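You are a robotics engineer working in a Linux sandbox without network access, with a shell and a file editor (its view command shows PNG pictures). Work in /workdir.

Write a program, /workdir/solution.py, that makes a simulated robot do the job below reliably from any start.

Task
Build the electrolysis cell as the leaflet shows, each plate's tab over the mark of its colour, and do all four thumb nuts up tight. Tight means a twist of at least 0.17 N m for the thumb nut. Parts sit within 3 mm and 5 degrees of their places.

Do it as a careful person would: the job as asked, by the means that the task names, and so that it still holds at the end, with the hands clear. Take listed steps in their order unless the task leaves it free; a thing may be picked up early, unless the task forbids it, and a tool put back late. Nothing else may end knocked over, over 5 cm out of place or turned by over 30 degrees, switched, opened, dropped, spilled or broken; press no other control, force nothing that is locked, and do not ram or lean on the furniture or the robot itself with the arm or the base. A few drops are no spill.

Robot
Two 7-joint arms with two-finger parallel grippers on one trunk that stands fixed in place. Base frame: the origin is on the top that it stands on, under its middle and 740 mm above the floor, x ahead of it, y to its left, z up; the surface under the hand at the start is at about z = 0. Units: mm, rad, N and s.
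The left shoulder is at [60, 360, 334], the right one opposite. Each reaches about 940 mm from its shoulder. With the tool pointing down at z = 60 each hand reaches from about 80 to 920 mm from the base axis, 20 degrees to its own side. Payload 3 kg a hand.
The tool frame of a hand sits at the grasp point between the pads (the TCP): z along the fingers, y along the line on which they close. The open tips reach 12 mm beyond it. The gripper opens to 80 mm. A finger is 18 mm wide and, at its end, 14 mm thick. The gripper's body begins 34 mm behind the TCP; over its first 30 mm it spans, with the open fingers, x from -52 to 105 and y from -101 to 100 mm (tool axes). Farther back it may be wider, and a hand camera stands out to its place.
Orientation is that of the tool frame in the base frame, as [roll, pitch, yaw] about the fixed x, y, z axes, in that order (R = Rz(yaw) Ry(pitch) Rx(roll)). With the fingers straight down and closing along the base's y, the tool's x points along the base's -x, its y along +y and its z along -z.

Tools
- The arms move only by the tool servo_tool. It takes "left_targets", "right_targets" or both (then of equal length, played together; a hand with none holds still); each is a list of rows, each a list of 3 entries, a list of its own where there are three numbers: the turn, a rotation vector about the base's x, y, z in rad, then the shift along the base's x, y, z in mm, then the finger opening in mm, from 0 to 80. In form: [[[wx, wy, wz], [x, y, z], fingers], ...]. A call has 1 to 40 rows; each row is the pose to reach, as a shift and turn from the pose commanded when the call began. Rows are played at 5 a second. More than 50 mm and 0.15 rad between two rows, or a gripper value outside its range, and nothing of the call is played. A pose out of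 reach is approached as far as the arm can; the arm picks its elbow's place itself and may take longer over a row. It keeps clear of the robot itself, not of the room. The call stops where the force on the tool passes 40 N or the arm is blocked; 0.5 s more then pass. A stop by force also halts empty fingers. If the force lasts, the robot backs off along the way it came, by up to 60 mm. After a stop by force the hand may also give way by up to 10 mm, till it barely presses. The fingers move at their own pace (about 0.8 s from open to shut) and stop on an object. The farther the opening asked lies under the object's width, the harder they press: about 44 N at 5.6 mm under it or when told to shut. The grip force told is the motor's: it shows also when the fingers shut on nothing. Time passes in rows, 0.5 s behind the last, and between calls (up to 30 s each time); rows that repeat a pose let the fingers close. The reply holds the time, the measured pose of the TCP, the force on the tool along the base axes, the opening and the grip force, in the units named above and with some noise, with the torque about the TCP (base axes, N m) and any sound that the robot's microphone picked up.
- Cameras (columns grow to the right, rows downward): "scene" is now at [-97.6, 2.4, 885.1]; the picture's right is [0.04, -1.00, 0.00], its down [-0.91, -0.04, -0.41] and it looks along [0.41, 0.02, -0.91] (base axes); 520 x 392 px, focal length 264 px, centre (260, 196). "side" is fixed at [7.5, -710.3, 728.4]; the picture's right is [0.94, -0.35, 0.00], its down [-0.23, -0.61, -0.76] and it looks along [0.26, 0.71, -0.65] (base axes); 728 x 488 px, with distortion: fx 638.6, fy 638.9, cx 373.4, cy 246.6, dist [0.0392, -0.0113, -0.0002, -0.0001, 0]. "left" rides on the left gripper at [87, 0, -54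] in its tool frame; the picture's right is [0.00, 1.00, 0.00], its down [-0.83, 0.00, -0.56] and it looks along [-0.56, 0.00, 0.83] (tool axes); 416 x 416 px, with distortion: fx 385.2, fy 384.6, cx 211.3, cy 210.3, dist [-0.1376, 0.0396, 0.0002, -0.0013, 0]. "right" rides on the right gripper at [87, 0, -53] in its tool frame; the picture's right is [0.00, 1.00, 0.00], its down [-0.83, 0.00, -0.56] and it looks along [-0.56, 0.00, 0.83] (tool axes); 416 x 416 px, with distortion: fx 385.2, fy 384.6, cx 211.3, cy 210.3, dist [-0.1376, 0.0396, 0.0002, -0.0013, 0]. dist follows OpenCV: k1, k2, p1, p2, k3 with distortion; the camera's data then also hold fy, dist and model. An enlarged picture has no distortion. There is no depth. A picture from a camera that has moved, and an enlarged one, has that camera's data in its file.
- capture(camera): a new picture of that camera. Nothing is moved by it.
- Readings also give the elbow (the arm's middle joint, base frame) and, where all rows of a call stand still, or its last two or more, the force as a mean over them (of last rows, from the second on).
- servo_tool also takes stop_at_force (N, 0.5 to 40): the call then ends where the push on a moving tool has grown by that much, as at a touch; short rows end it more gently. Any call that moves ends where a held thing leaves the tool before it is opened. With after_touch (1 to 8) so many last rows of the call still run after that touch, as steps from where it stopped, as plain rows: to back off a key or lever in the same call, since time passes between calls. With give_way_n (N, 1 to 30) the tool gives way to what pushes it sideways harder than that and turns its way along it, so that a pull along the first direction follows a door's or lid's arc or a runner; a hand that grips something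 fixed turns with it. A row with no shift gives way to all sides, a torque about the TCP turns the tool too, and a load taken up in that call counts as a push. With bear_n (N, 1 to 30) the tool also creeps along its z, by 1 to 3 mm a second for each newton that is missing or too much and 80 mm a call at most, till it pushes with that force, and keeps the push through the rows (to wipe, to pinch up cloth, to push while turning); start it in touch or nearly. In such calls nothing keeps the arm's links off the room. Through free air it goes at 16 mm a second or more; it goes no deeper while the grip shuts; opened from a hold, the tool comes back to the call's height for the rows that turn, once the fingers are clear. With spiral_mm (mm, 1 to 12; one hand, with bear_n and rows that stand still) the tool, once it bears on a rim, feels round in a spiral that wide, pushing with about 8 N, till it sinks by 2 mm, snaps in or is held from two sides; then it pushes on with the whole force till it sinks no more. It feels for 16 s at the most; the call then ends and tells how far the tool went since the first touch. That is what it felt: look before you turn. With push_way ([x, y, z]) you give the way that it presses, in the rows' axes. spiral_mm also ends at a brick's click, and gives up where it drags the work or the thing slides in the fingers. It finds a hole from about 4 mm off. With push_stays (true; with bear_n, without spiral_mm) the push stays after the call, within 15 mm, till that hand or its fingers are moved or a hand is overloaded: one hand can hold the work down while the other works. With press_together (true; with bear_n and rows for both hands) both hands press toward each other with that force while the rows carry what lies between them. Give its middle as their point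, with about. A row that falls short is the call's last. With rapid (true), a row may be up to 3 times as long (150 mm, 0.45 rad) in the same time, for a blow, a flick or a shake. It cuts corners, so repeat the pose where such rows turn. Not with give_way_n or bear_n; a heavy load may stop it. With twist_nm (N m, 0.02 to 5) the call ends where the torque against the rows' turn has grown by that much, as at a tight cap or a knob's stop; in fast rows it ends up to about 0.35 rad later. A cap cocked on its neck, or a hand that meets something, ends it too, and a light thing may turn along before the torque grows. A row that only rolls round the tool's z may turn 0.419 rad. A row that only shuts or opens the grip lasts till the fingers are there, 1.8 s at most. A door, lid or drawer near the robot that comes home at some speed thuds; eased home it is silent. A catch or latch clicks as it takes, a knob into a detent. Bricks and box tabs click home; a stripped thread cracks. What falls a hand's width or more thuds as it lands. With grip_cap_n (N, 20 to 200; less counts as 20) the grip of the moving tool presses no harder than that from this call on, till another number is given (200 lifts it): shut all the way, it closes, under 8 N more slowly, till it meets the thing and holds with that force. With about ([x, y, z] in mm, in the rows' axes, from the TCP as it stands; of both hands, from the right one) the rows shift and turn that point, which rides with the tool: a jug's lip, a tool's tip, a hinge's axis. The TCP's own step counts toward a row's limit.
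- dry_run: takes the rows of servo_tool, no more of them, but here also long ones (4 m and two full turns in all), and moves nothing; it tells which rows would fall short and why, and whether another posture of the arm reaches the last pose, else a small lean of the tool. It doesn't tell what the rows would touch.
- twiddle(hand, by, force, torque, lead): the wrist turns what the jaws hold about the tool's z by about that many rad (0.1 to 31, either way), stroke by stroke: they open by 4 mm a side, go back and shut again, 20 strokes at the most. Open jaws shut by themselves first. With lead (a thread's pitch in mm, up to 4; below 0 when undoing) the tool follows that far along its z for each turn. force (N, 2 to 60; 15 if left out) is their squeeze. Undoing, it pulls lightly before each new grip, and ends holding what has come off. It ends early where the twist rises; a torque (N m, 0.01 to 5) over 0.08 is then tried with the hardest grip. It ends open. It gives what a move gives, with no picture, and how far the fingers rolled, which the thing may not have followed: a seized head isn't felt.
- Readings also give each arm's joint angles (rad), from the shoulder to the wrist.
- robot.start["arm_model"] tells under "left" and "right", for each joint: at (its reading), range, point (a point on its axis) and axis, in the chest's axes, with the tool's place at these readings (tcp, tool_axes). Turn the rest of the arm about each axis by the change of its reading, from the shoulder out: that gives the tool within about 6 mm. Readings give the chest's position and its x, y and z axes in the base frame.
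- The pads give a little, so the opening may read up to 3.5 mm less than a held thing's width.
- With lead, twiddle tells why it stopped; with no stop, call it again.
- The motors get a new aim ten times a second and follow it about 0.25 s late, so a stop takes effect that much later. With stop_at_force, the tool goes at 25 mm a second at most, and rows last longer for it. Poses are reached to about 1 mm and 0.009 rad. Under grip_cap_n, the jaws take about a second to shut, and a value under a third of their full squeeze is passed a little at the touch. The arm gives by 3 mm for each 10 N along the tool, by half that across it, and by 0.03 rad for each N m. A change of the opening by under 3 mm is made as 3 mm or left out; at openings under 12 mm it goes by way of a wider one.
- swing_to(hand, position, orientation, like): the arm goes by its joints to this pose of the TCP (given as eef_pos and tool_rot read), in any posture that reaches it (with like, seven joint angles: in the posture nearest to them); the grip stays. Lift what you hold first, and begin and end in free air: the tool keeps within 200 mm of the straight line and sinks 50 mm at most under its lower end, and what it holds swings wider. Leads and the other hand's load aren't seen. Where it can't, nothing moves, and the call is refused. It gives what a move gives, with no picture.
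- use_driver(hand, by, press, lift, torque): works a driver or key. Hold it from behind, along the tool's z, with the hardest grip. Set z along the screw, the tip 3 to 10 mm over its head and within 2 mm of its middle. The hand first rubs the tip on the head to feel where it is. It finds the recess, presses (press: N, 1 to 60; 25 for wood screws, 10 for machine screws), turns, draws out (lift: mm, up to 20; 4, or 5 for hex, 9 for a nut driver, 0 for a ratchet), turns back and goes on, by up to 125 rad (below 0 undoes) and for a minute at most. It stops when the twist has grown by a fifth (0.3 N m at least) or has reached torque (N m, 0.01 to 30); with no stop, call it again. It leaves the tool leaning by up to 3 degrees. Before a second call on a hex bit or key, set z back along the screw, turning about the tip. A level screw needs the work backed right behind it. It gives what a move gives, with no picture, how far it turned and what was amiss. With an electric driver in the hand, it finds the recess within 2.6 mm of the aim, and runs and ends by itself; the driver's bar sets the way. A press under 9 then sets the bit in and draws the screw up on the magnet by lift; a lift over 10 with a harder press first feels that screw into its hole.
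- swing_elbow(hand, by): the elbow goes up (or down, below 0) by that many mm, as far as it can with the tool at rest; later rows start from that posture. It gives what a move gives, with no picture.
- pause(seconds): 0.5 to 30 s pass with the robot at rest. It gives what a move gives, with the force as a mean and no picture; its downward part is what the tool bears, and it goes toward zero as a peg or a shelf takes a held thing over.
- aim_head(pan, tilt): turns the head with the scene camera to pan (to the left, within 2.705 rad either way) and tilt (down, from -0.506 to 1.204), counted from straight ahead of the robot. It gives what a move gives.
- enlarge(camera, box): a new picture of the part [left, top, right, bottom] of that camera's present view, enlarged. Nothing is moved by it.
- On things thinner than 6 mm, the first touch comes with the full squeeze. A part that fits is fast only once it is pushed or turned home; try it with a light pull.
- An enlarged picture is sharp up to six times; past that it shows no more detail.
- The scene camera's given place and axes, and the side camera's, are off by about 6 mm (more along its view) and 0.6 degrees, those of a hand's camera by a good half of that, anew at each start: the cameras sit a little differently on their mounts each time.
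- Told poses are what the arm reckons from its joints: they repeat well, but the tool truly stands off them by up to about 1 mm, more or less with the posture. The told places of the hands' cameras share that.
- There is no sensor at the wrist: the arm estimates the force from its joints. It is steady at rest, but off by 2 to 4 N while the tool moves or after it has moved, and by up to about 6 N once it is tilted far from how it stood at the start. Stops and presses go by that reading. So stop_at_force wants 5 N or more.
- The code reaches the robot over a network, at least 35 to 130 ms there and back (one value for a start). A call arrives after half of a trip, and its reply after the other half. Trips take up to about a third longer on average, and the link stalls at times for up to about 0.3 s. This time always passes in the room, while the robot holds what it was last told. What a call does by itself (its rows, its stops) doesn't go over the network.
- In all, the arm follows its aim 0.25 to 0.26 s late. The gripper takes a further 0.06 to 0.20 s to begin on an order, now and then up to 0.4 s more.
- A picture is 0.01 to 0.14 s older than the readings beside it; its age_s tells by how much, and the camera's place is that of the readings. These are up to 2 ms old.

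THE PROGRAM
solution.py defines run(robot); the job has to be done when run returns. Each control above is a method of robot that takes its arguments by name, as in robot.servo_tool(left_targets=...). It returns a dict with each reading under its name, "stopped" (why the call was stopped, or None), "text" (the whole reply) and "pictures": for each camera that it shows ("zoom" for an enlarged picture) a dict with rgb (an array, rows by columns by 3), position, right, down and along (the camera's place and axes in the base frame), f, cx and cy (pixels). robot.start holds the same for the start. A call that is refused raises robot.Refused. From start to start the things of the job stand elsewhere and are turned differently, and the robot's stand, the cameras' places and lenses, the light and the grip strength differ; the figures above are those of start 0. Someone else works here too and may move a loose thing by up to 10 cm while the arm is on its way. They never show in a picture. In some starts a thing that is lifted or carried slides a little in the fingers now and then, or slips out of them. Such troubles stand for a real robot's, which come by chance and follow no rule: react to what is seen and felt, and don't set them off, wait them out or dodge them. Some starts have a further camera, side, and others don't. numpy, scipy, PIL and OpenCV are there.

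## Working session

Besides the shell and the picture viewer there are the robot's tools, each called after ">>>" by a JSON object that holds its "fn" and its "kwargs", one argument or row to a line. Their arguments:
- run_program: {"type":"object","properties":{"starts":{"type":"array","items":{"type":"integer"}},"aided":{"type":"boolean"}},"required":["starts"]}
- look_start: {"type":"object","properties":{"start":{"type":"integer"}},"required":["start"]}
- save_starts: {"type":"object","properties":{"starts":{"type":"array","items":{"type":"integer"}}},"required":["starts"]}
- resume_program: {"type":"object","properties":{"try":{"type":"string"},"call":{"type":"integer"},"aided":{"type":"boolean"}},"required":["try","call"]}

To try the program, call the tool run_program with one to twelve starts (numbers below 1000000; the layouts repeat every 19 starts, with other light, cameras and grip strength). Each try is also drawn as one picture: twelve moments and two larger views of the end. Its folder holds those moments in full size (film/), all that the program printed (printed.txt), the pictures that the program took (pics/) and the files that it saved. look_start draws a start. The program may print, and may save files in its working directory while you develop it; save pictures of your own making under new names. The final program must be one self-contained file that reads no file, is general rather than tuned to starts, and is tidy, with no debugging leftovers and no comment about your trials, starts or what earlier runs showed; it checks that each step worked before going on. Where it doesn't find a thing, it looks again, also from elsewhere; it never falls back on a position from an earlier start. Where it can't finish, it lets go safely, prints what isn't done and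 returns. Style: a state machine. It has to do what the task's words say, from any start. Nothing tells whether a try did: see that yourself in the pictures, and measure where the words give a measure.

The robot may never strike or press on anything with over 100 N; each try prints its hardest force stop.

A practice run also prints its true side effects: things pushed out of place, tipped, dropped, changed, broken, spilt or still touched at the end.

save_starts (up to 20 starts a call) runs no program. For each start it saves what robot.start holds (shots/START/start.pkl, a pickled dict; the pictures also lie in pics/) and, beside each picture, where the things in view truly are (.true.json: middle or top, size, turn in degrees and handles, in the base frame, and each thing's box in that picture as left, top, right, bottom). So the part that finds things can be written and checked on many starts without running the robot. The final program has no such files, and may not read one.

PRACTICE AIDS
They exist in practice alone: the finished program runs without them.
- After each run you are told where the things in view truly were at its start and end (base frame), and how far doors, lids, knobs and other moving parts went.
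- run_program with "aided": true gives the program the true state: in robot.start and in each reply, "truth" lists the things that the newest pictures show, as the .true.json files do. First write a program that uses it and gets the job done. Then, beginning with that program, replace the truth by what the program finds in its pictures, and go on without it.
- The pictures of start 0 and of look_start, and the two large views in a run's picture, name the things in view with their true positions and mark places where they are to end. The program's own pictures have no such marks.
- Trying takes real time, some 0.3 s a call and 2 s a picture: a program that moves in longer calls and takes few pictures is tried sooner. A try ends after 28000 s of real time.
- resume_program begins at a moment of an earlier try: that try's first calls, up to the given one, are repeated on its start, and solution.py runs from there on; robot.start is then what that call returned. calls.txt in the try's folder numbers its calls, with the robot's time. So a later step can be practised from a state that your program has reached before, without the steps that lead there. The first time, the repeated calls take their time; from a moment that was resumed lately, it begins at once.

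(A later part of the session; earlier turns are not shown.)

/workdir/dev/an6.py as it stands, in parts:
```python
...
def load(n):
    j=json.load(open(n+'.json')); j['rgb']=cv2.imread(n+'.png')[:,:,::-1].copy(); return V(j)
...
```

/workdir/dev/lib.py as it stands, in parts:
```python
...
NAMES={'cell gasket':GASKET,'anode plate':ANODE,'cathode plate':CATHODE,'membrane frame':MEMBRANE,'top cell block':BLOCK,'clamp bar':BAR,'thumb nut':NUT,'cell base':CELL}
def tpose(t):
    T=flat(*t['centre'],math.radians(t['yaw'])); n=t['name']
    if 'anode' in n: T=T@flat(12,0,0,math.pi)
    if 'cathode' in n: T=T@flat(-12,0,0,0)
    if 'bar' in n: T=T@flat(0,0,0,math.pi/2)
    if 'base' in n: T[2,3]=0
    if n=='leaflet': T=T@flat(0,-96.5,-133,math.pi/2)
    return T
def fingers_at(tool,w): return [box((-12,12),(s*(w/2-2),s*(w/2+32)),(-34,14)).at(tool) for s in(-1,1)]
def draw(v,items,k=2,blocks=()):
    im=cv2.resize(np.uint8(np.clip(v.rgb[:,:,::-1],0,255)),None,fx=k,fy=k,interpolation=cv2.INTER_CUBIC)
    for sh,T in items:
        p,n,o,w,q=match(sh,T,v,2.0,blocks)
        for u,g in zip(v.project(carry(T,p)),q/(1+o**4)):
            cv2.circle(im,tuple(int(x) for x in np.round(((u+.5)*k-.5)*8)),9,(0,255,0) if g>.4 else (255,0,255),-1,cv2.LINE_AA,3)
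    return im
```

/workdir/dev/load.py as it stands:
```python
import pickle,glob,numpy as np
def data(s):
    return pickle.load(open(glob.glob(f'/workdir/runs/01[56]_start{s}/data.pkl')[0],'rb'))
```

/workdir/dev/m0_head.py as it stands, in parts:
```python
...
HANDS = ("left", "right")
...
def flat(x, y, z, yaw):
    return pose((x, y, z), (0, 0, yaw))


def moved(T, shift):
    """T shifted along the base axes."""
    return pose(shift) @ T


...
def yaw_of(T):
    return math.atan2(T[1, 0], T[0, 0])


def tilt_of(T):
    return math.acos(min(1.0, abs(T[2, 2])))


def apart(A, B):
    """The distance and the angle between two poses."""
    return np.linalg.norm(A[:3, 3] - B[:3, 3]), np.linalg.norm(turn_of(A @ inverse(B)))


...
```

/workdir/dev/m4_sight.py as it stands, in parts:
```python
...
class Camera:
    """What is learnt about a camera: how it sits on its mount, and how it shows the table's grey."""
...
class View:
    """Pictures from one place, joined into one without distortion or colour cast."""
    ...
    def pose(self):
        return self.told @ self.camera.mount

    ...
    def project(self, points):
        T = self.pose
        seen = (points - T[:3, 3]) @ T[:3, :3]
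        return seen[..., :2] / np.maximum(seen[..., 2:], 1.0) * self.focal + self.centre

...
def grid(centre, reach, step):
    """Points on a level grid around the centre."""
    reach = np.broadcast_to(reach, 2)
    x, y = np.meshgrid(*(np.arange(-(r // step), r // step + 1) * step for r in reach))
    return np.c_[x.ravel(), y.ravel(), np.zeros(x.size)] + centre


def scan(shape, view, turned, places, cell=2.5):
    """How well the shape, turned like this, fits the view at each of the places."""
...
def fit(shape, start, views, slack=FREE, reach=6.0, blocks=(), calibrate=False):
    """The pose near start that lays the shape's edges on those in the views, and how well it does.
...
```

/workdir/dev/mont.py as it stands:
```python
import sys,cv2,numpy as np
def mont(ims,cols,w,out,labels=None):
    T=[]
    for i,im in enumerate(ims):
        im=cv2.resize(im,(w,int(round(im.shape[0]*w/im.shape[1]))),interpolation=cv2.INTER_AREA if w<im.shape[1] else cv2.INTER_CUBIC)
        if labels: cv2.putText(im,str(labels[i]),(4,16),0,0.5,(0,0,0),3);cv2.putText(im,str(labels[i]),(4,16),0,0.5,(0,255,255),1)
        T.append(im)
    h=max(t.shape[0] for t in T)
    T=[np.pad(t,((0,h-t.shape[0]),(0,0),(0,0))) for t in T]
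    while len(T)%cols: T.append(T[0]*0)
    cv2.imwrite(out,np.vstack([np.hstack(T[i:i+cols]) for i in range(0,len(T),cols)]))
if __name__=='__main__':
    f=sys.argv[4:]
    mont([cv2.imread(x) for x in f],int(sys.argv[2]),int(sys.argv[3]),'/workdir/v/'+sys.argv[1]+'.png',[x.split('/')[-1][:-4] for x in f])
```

View /workdir/v/a.png

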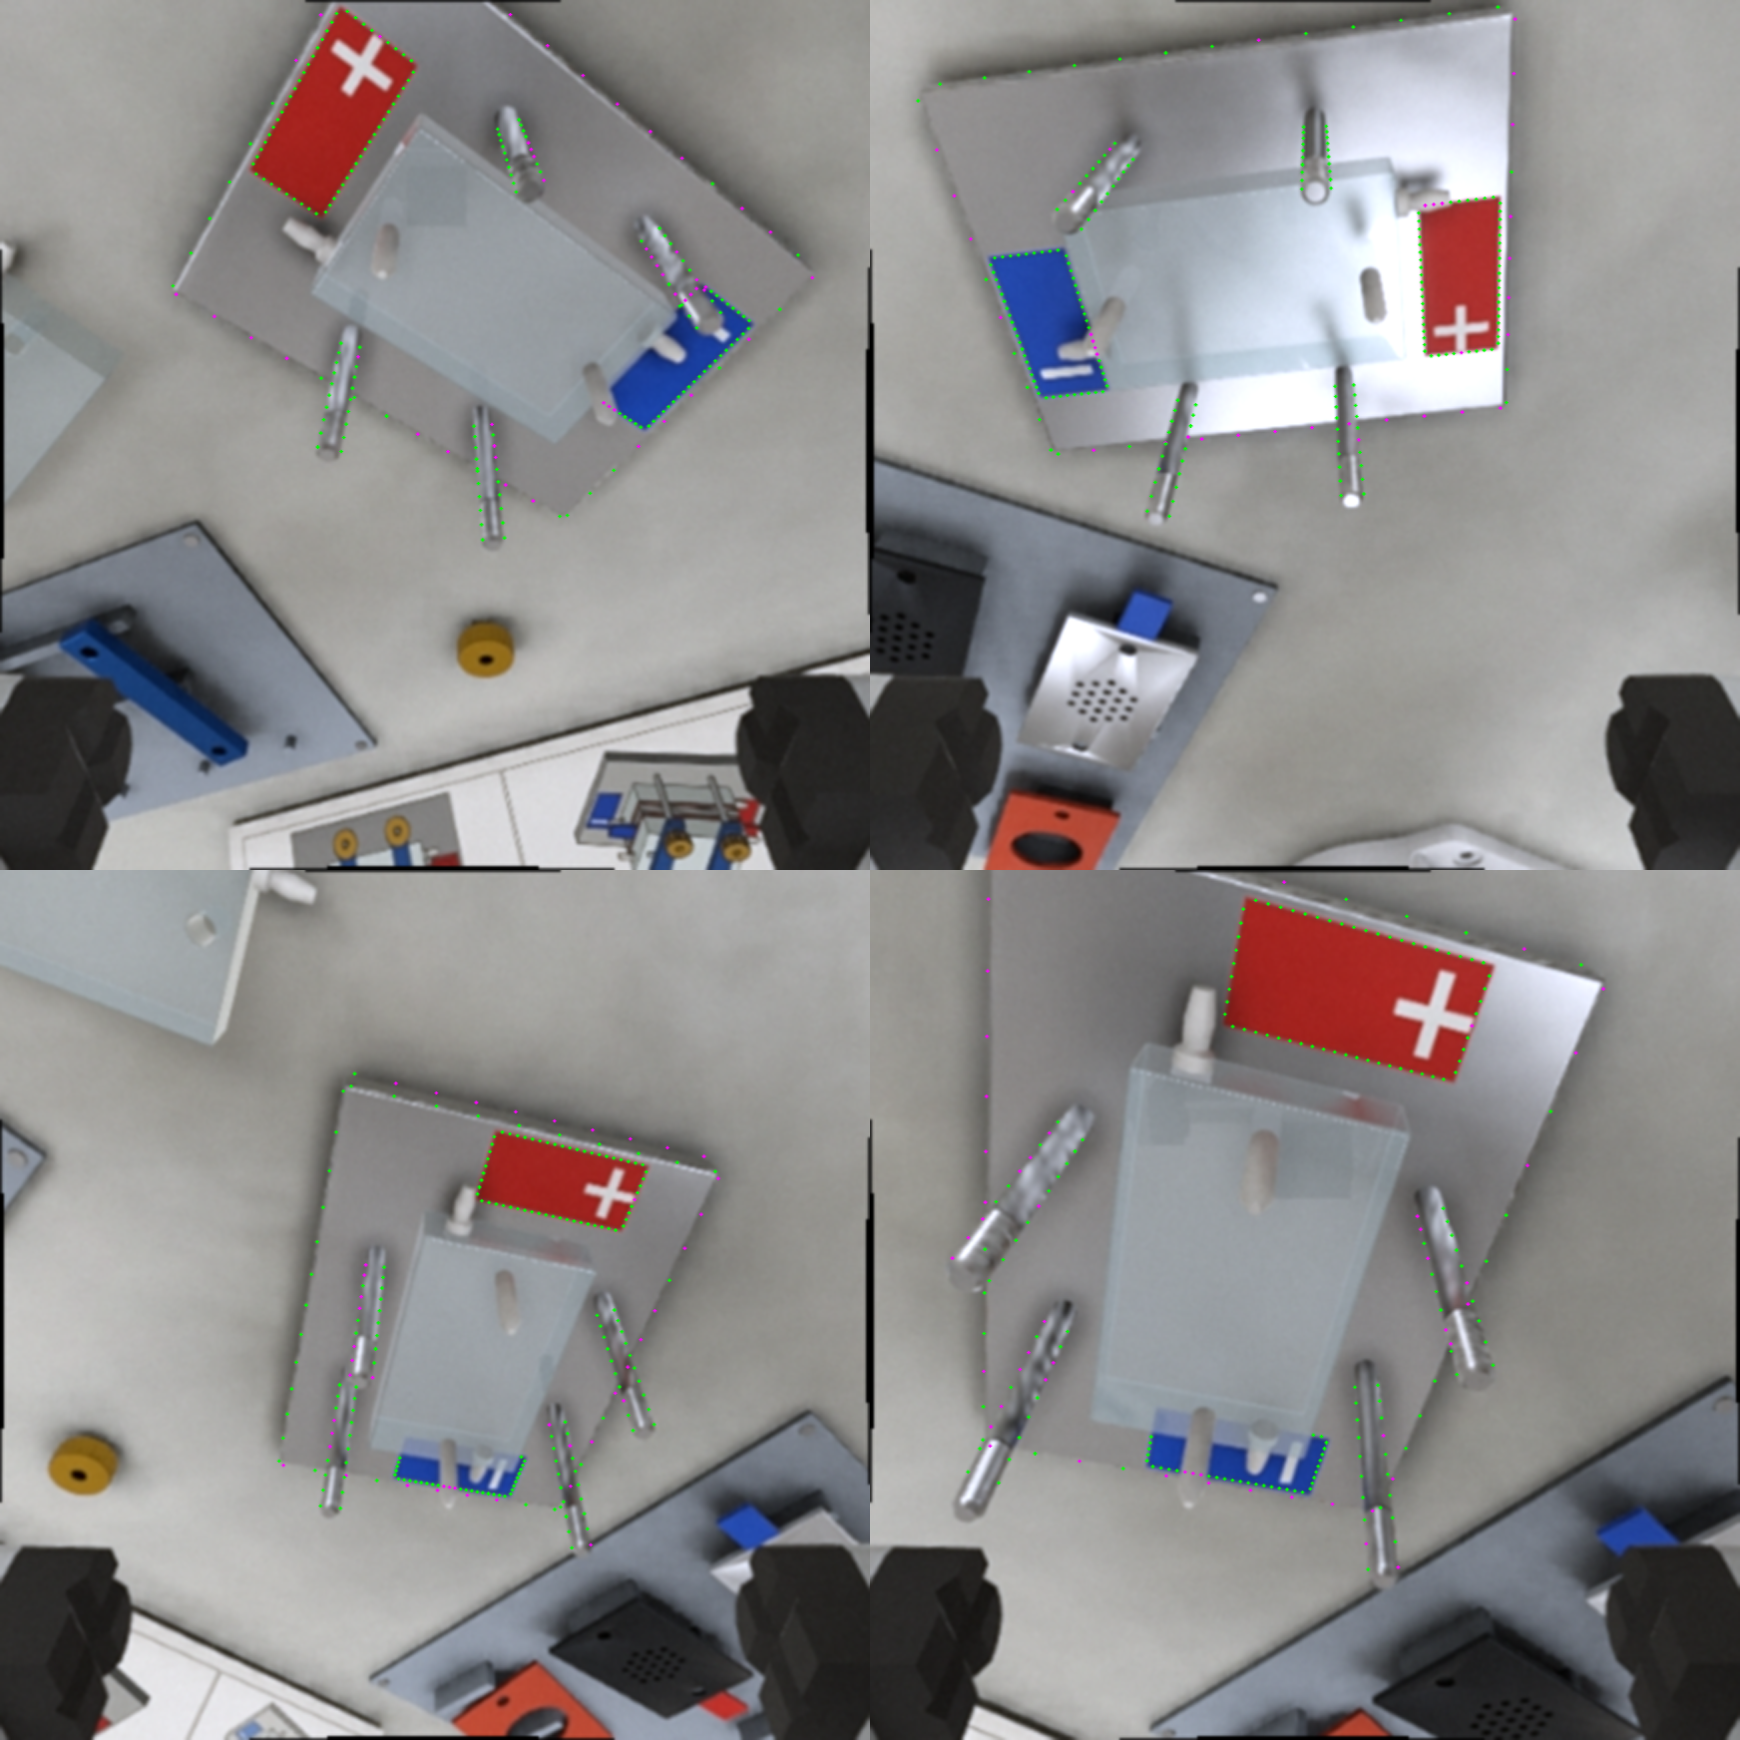

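```bash
cd /workdir/dev; cat >> m4_sight.py <<'E'


def attitudes(shape):
    """The ways in which a loose part may lie: flat first, then leaning."""
    if shape is NUT:
        return [pose()] + [pose(turn=(lean, 0, 0)) for lean in (0.5, 1.0, math.pi / 2)]
    if shape is BAR:
        return [pose(), pose(turn=(0, 0.2, 0)), pose(turn=(0, -0.2, 0))] + [pose(turn=(r, 0, 0)) for r in (-0.6, 0.6, math.pi / 2)]
    return [pose()] + [pose(turn=turn) for turn in ((0.42, 0, 0), (-0.42, 0, 0), (0, 0.3, 0), (0, -0.3, 0))]


def yaws_of(shape, leaning, around=0.0, spread=math.pi):
    if shape is NUT:
        return np.arange(0, math.tau, math.pi / 6) if leaning else [around]
    steps = int(min(spread, math.pi / shape.turns) / 0.1)
    return around + np.arange(-steps, steps + 1) * 0.1


def locate(shape, views, guess, reach, spread, heights=(14,), allowed=None):
    """The best pose for a loose part within reach of the guess and turned by no more than spread."""
    places = np.concatenate([grid((*guess[:2, 3], z), reach, 3.0 if reach < 40 else 4.0) for z in heights])
    if allowed is not None:
        places = places[allowed(places)]
    if len(places) == 0:
        return guess, 0.0
    starts = []
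    for number, lean in enumerate(attitudes(shape)):
        turns = [flat(0, 0, 0, yaw) @ lean for yaw in yaws_of(shape, number > 0, yaw_of(guess), spread)]
        scores = np.array([sum(scan(shape, view, turned, places) for view in views) for turned in turns])
        turn, place = np.unravel_index(scores.argmax(), scores.shape)
        starts.append(moved(turns[turn], places[place]))
    fits = [fit(shape, start, views) for start in starts]
    T, score = max(fits, key=lambda found: found[1] - 0.03 * tilt_of(found[0]))
    return fit(shape, T, views, reach=2.0)
E
cat > t3.py <<'E'
from lib import *
import time,collections
M=pickle.load(open('mounts.pkl','rb')); rng=np.random.default_rng(0)
R=[]; t00=time.time()
for s in range(1,17):
    D=data(s); cams={}
    for h in HANDS: cams[h]=Camera(); cams[h].mount,cams[h].grey=M[s,h]
    for i,d in enumerate(D):
        k=d['tag'].split()[0]
        if k not in('high','far'): continue
        p=d['part']; sh=NAMES[p['name']]
        ts=[t for t in d['truth'] if t['name']==p['name']]
        if not ts: print('no truth',s,i,d['tag']); continue
        t=min(ts,key=lambda t:math.dist(t['centre'],p['centre'])); G=tpose(t)
        if math.dist(t['centre'],p['centre'])>10: print('moved',s,i,d['tag']); continue
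        mk=lambda d:View(cams[d['hand']],[d['pic']],fingers_at(d['tool'],d['width']))
        V=[mk(d)]; t0=time.time()
        T,a=locate(sh,V,G@flat(*rng.normal(0,6,2),0,rng.normal(0,.1)),24,.35); dt=time.time()-t0
        T1=T;a1=a;T2=None
        if i+1<len(D) and D[i+1]['tag'].startswith('low'):
            V.append(mk(D[i+1])); T,a=fit(sh,T,V,reach=3); T2,a2=fit(sh,T,V[1:],reach=2)
        e=T[:3,3]-G[:3,3]; dy=0 if sh is NUT else (math.degrees(yaw_of(T)-yaw_of(G))+90)%180-90
        R.append(dict(s=s,i=i,name=sh.name,T=T,T1=T1,T2=T2,a=a,a1=a1,e=e,dy=dy,tilt=math.degrees(tilt_of(T)),tt=t['tilt'],n=len(V),dt=dt,G=G))
pickle.dump(R,open('t3.pkl','wb'))
for name in sorted({r['name'] for r in R}):
    Q=[r for r in R if r['name']==name]; E=np.array([r['e'] for r in Q])
    print(name,len(Q),'a',np.percentile([r['a'] for r in Q],(0,10,50)),'a1',np.percentile([r['a1'] for r in Q],(0,10,50)),'e med',np.median(E,0),'mad',1.48*np.median(abs(E-np.median(E,0)),0),'hi-joint',np.median([r['T1'][:3,3]-r['T'][:3,3] for r in Q],0),'lo-joint',np.median([r['T2'][:3,3]-r['T'][:3,3] for r in Q if r['T2'] is not None],0),'dt',round(np.mean([r['dt'] for r in Q]),2))
for r in R:
    if abs(r['e']).max()>2.2 or abs(r['dy'])>2 or abs(r['tilt']-r['tt'])>3.5 or r['a']<.45 or apart(r['T1'],r['T'])[0]>4: print(r['s'],r['i'],r['name'],r['n'],round(r['a1'],2),round(r['a'],2),r['e'],round(r['dy'],1),round(r['tilt']),r['tt'],r['T1'][:3,3]-r['T'][:3,3])
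E
python3 t3.py
```

```text
moved 5 20 far cell gasket
anode plate 16 a [0.45 0.65 0.77] a1 [0.6  0.68 0.79] e med [-0.27  0.04 -1.07] mad [1.05 1.04 0.4 ] hi-joint [ 0.18 -0.07  0.26] lo-joint [-0.06  0.02 -0.04] dt 0.09
cathode plate 16 a [0.57 0.64 0.74] a1 [0.71 0.72 0.76] e med [-0.37  0.42 -1.44] mad [0.75 0.69 0.65] hi-joint [ 0.01  0.15 -0.28] lo-joint [-0.02 -0.13  0.15] dt 0.09
clamp bar 32 a [0.34 0.59 0.82] a1 [0.6  0.77 0.82] e med [-0.2  -0.04 -1.02] mad [0.67 0.55 0.71] hi-joint [ 0.03 -0.08 -1.06] lo-joint [-0.09  0.05 -0.23] dt 0.1
gasket 31 a [0.64 0.71 0.81] a1 [0.72 0.74 0.78] e med [-0.36  0.25 -1.07] mad [0.8  0.8  0.53] hi-joint [ 0.    0.01 -0.38] lo-joint [-0.02 -0.02 -0.02] dt 0.09
membrane frame 16 a [0.67 0.78 0.82] a1 [0.78 0.81 0.83] e med [ 0.21 -0.14 -0.34] mad [0.54 0.88 0.28] hi-joint [-0.02 -0.07 -0.26] lo-joint [-0.01 -0.01  0.02] dt 0.09
thumb nut 63 a [0.31 0.43 0.49] a1 [0.35 0.57 0.63] e med [-0.2   0.06  0.62] mad [0.82 1.03 1.  ] hi-joint [-0.71 -0.53  6.48] lo-joint [-0.38 -0.51  3.48] dt 0.06
top block 16 a [0.42 0.51 0.57] a1 [0.51 0.52 0.59] e med [-0.14 -0.29 -0.77] mad [0.57 0.35 0.37] hi-joint [-0.04  0.   -0.14] lo-joint [-0.   -0.01  0.04] dt 0.09
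1 14 anode plate 2 0.71 0.45 [ 1.24 -2.46  1.56] 0.0 2 0 [ 0.26  0.98 -2.31]
1 30 thumb nut 2 0.58 0.49 [-0.08 -0.71  0.33] 0 6 0 [ 2.7  -1.15  5.64]
1 38 clamp bar 2 0.82 0.82 [-1.35 -0.23 -2.34] 0.0 2 0 [ 0.14 -0.25  0.75]
1 40 clamp bar 2 0.83 0.81 [-0.18 -0.11 -2.49] 0.2 9 10 [ 0.26 -0.07 -0.51]
1 42 thumb nut 2 0.62 0.51 [-0.33  0.02 -0.27] 0 6 0 [-2.86 -1.57  5.99]
1 44 thumb nut 2 0.63 0.47 [-5.77 -2.47 10.14] 0 2 0 [-2.7  -1.01  7.21]
2 34 thumb nut 2 0.6 0.51 [ 1.26 -0.94  1.83] 0 6 0 [-1.97 -1.64  4.83]
2 36 thumb nut 2 0.59 0.53 [1.36 0.38 1.1 ] 0 6 0 [-1.04 -2.1   5.16]
2 45 top block 2 0.52 0.42 [ 0.5  -1.42 -1.31] -0.2 1 0 [-0.96 -0.03  0.98]
2 53 thumb nut 2 0.58 0.49 [ 1.92 -0.75 -1.25] 0 8 0 [-2.89  0.27  4.83]
2 55 thumb nut 2 0.59 0.51 [ 0.18 -1.43  2.43] 0 6 0 [ 2.62 -0.78  4.6 ]
3 21 cathode plate 2 0.81 0.7 [ 0.15  2.33 -1.37] 0.2 1 0 [0.15 0.12 0.4 ]
3 29 thumb nut 2 0.61 0.54 [-0.78  0.75  3.24] 0 5 0 [-1.48 -0.88  3.58]
3 31 thumb nut 2 0.64 0.47 [ 2.01  0.97 -0.49] 0 7 0 [-3.66  0.16  6.73]
3 47 thumb nut 2 0.67 0.46 [-0.45 -1.14 -0.01] 0 8 0 [ 4.65 -1.14  8.5 ]
3 49 thumb nut 2 0.63 0.49 [0.43 0.17 0.99] 0 7 0 [ 2.68 -0.61  4.77]
4 34 clamp bar 2 0.77 0.85 [-0.78 -0.32 -1.41] -0.1 1 0 [-2.71 -0.01 -5.22]
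4 36 thumb nut 2 0.7 0.5 [-0.17 -0.89  0.63] 0 6 0 [2.39 2.55 7.75]
4 38 thumb nut 2 0.67 0.5 [ 0.03 -0.73  1.35] 0 7 0 [ 1.6  -2.29  6.04]
4 40 thumb nut 2 0.62 0.47 [-0.07 -0.67  0.61] 0 6 0 [-2.29  2.35  7.11]
4 42 thumb nut 2 0.63 0.55 [ 0.05 -0.18  0.99] 0 7 0 [-1.17 -0.54  2.59]
5 12 gasket 1 0.83 0.83 [-2.06  0.72 -2.97] -0.0 0 0 [0. 0. 0.]
5 19 cathode plate 1 0.83 0.83 [-1.51  1.37 -4.32] -0.8 1 0 [0. 0. 0.]
5 21 thumb nut 2 0.67 0.46 [-1.1   1.    0.38] 0 6 0 [-1.42 -3.83  8.14]
5 44 thumb nut 2 0.61 0.45 [-1.4  -0.09 -0.87] 0 7 0 [ 4.22 -0.65  7.12]
5 46 thumb nut 1 0.56 0.56 [ 7.44 -5.03 10.86] 0 47 0 [0. 0. 0.]
6 12 gasket 1 0.84 0.84 [ 0.62  0.4  -2.37] -0.5 0 0 [0. 0. 0.]
6 28 thumb nut 2 0.69 0.33 [-3.29  0.82  8.67] 0 7 0 [ 0.1  -0.06 -0.28]
6 30 thumb nut 2 0.68 0.45 [ 0.38 -0.82  0.99] 0 6 0 [-2.85 -2.64  8.08]
6 53 thumb nut 2 0.68 0.52 [0.04 0.93 1.01] 0 6 0 [-0.34  2.57  5.46]
6 55 thumb nut 2 0.67 0.46 [ 0.36 -0.11  0.38] 0 6 0 [-2.93  1.8   7.3 ]
7 17 cathode plate 1 0.82 0.82 [-1.46  1.38 -2.41] -0.2 0 0 [0. 0. 0.]
7 20 thumb nut 2 0.6 0.47 [-0.94 -1.04  0.5 ] 0 7 0 [3.55 1.68 8.32]
7 22 thumb nut 2 0.68 0.46 [-0.73 -0.28  0.74] 0 6 0 [-3.17 -0.07  7.15]
7 43 thumb nut 2 0.6 0.46 [1.05 0.26 0.07] 0 6 0 [-3.26  1.11  6.37]
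7 45 thumb nut 2 0.61 0.48 [-0.31  0.08  0.11] 0 7 0 [2.74 1.89 5.49]
8 30 thumb nut 2 0.62 0.44 [-0.2   0.69 -0.96] 0 7 0 [-0.4  -3.76  7.64]
8 47 thumb nut 2 0.62 0.55 [ 0.81 -0.05  1.43] 0 6 0 [1.6  1.09 3.57]
8 49 thumb nut 1 0.57 0.57 [10.15 -0.09 12.32] 0 46 0 [0. 0. 0.]
8 50 thumb nut 2 0.65 0.49 [-0.6   0.26  0.91] 0 6 0 [ 3.1  -0.78  7.33]
9 25 thumb nut 2 0.61 0.49 [-1.   -0.63  0.18] 0 6 0 [-0.7  -2.9   5.82]
9 27 thumb nut 2 0.67 0.49 [-0.34  0.06 -0.06] 0 6 0 [-2.32 -2.67  7.05]
9 42 clamp bar 2 0.6 0.41 [-0.32  0.8  -4.33] 0.2 3 0 [-0.05  0.12 -1.45]
9 46 thumb nut 2 0.67 0.53 [-0.42  0.88  0.58] 0 7 0 [-0.07  2.94  5.72]
9 48 thumb nut 2 0.63 0.54 [-0.49 -0.15  0.62] 0 7 0 [-1.87 -0.22  3.38]
10 22 thumb nut 2 0.58 0.51 [-0.03  1.16  0.56] 0 6 0 [-1.74 -0.08  3.47]
10 24 thumb nut 2 0.59 0.41 [-1.48  4.65  8.2 ] 0 15 0 [-1.63  5.08  8.99]
10 40 clamp bar 2 0.8 0.83 [-2.01  0.78 -0.8 ] -0.3 1 0 [-1.96 -0.24 -4.46]
10 44 thumb nut 2 0.67 0.5 [-0.84 -0.31  1.36] 0 5 0 [-2.31  2.    6.93]
10 46 thumb nut 2 0.71 0.48 [-0.58  0.85  1.57] 0 5 0 [2.18 1.72 7.04]
11 20 gasket 1 0.74 0.74 [-0.4   0.94 -3.29] -0.1 17 17 [0. 0. 0.]
11 23 thumb nut 2 0.71 0.5 [-0.32  0.25  0.13] 0 7 0 [ 1.52 -2.73  6.48]
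11 25 thumb nut 2 0.66 0.46 [ 0.16  0.36 -0.21] 0 6 0 [-2.91 -2.47  8.06]
11 43 thumb nut 1 0.56 0.56 [-9.15  0.03 11.15] 0 46 0 [0. 0. 0.]
11 44 thumb nut 2 0.48 0.43 [-0.68  0.35 -0.2 ] 0 8 0 [ 1.89 -4.34  9.58]
12 14 anode plate 2 0.6 0.74 [-0.71  0.25 -1.29] -0.7 0 0 [ 1.84 -2.28  6.47]
12 36 clamp bar 2 0.8 0.82 [-0.48  0.1  -0.82] -0.5 1 0 [-1.97 -0.16 -4.69]
12 42 thumb nut 2 0.67 0.46 [-0.85  0.78 -1.02] 0 8 0 [ 1.16 -4.92  8.8 ]
12 44 thumb nut 2 0.63 0.49 [ 0.35  0.16 -0.06] 0 7 0 [-2.31 -1.67  5.2 ]
12 46 thumb nut 2 0.6 0.44 [-3.19  0.15  6.41] 0 8 0 [-5.99  0.7  11.25]
12 53 clamp bar 2 0.82 0.35 [-0.6  -0.05 -0.54] -0.4 11 10 [ 0.19 -0.09  0.81]
12 55 thumb nut 2 0.57 0.41 [-0.01  3.17  7.99] 0 8 0 [-0.62  6.05 11.71]
13 30 clamp bar 2 0.83 0.34 [-2.86  0.79 -5.28] 0.2 4 0 [-0.35 -0.02 -1.34]
13 34 thumb nut 2 0.35 0.31 [ 18.87 -11.49 -45.27] 0 86 0 [-3.58 -0.53  8.54]
13 36 thumb nut 2 0.67 0.52 [-0.23  0.87 -0.  ] 0 7 0 [-3.   -0.18  5.89]
13 49 thumb nut 2 0.69 0.46 [-0.08 -1.02  0.8 ] 0 5 0 [2.92 1.04 8.11]
13 51 thumb nut 1 0.73 0.73 [-2.18 -0.4  17.15] 0 6 0 [0. 0. 0.]
14 20 cathode plate 2 0.75 0.59 [ 0.24  0.12 -2.74] 0.3 1 0 [0.17 0.02 1.14]
14 34 thumb nut 2 0.59 0.48 [ 0.19 -0.96  0.06] 0 7 0 [-1.3   2.48  5.47]
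14 36 thumb nut 2 0.63 0.41 [ 1.17 -0.07 -1.44] 0 7 0 [-2.68 -2.74  8.1 ]
14 47 clamp bar 2 0.82 0.66 [-2.22 -0.3  -1.92] -0.2 13 11 [-0.38 -0.17 -1.19]
14 49 thumb nut 2 0.65 0.49 [-0.51  0.46  0.53] 0 6 0 [ 3.26 -2.11  8.54]
14 51 thumb nut 2 0.66 0.49 [-0.74 -0.67  0.68] 0 7 0 [3.86 0.9  7.6 ]
15 22 thumb nut 2 0.62 0.43 [-2.24 -2.24  7.56] 0 8 0 [-2.69 -5.4  11.14]
15 24 thumb nut 2 0.38 0.31 [-1.88  0.77  7.78] 0 24 48 [-0.65  0.28  1.09]
15 26 thumb nut 2 0.65 0.46 [ 0.21  1.34 -1.25] 0 8 0 [-3.85 -1.09  7.57]
15 50 thumb nut 2 0.71 0.52 [0.86 0.59 0.85] 0 6 0 [ 1.96 -3.11  7.29]
16 28 thumb nut 2 0.57 0.48 [ 0.14  0.07 -0.83] 0 6 0 [-7.91 -2.14 15.73]
16 30 thumb nut 2 0.62 0.5 [-0.75 -0.09  0.75] 0 7 0 [-2.18 -3.    6.07]
16 49 thumb nut 2 0.6 0.51 [0.84 0.26 0.22] 0 8 0 [-2.81 -0.56  4.91]
16 51 thumb nut 2 0.69 0.53 [-0.26  1.33  2.16] 0 6 0 [0.52 2.29 5.18]
```

```bash
cd /workdir/dev; cat > t4.py <<'E'
from lib import *
M=pickle.load(open('mounts.pkl','rb')); R=pickle.load(open('t3.pkl','rb'))
ims=[];lab=[]
def crop(v,im,T,k,r):
    u=((v.project(T[:3,3])+.5)*k).astype(int); im=np.pad(im,((r,r),(r,r),(0,0))); return im[u[1]:u[1]+2*r,u[0]:u[0]+2*r]
for s,i in ((2,34),(7,20),(15,24),(13,34),(12,53),(13,30),(9,42),(1,14)):
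    D=data(s); r=[r for r in R if (r['s'],r['i'])==(s,i)][0]
    for d in D[i:i+2]:
        c=Camera(); c.mount,c.grey=M[s,d['hand']]; v=View(c,[d['pic']],fingers_at(d['tool'],d['width'])); sh=NAMES[d['part']['name']]
        if sh is NUT:
            T=r['G'].copy(); T[2,3]=7.5; T,a=fit(sh,T,[v],(50,50,.05,.001,.001,.1),3) if s<10 else (r['T'],0)
            ims.append(crop(v,draw(v,[(sh,T)],5),T,5,230))
        else: ims.append(draw(v,[(sh,r['T'])]))
        lab.append(f"{s} {d['tag']} age {d['pic']['age_s']}")
mont(ims,4,460,'/workdir/v/a.png',lab)
E
python3 t4.py
```

```text
(no output)
```

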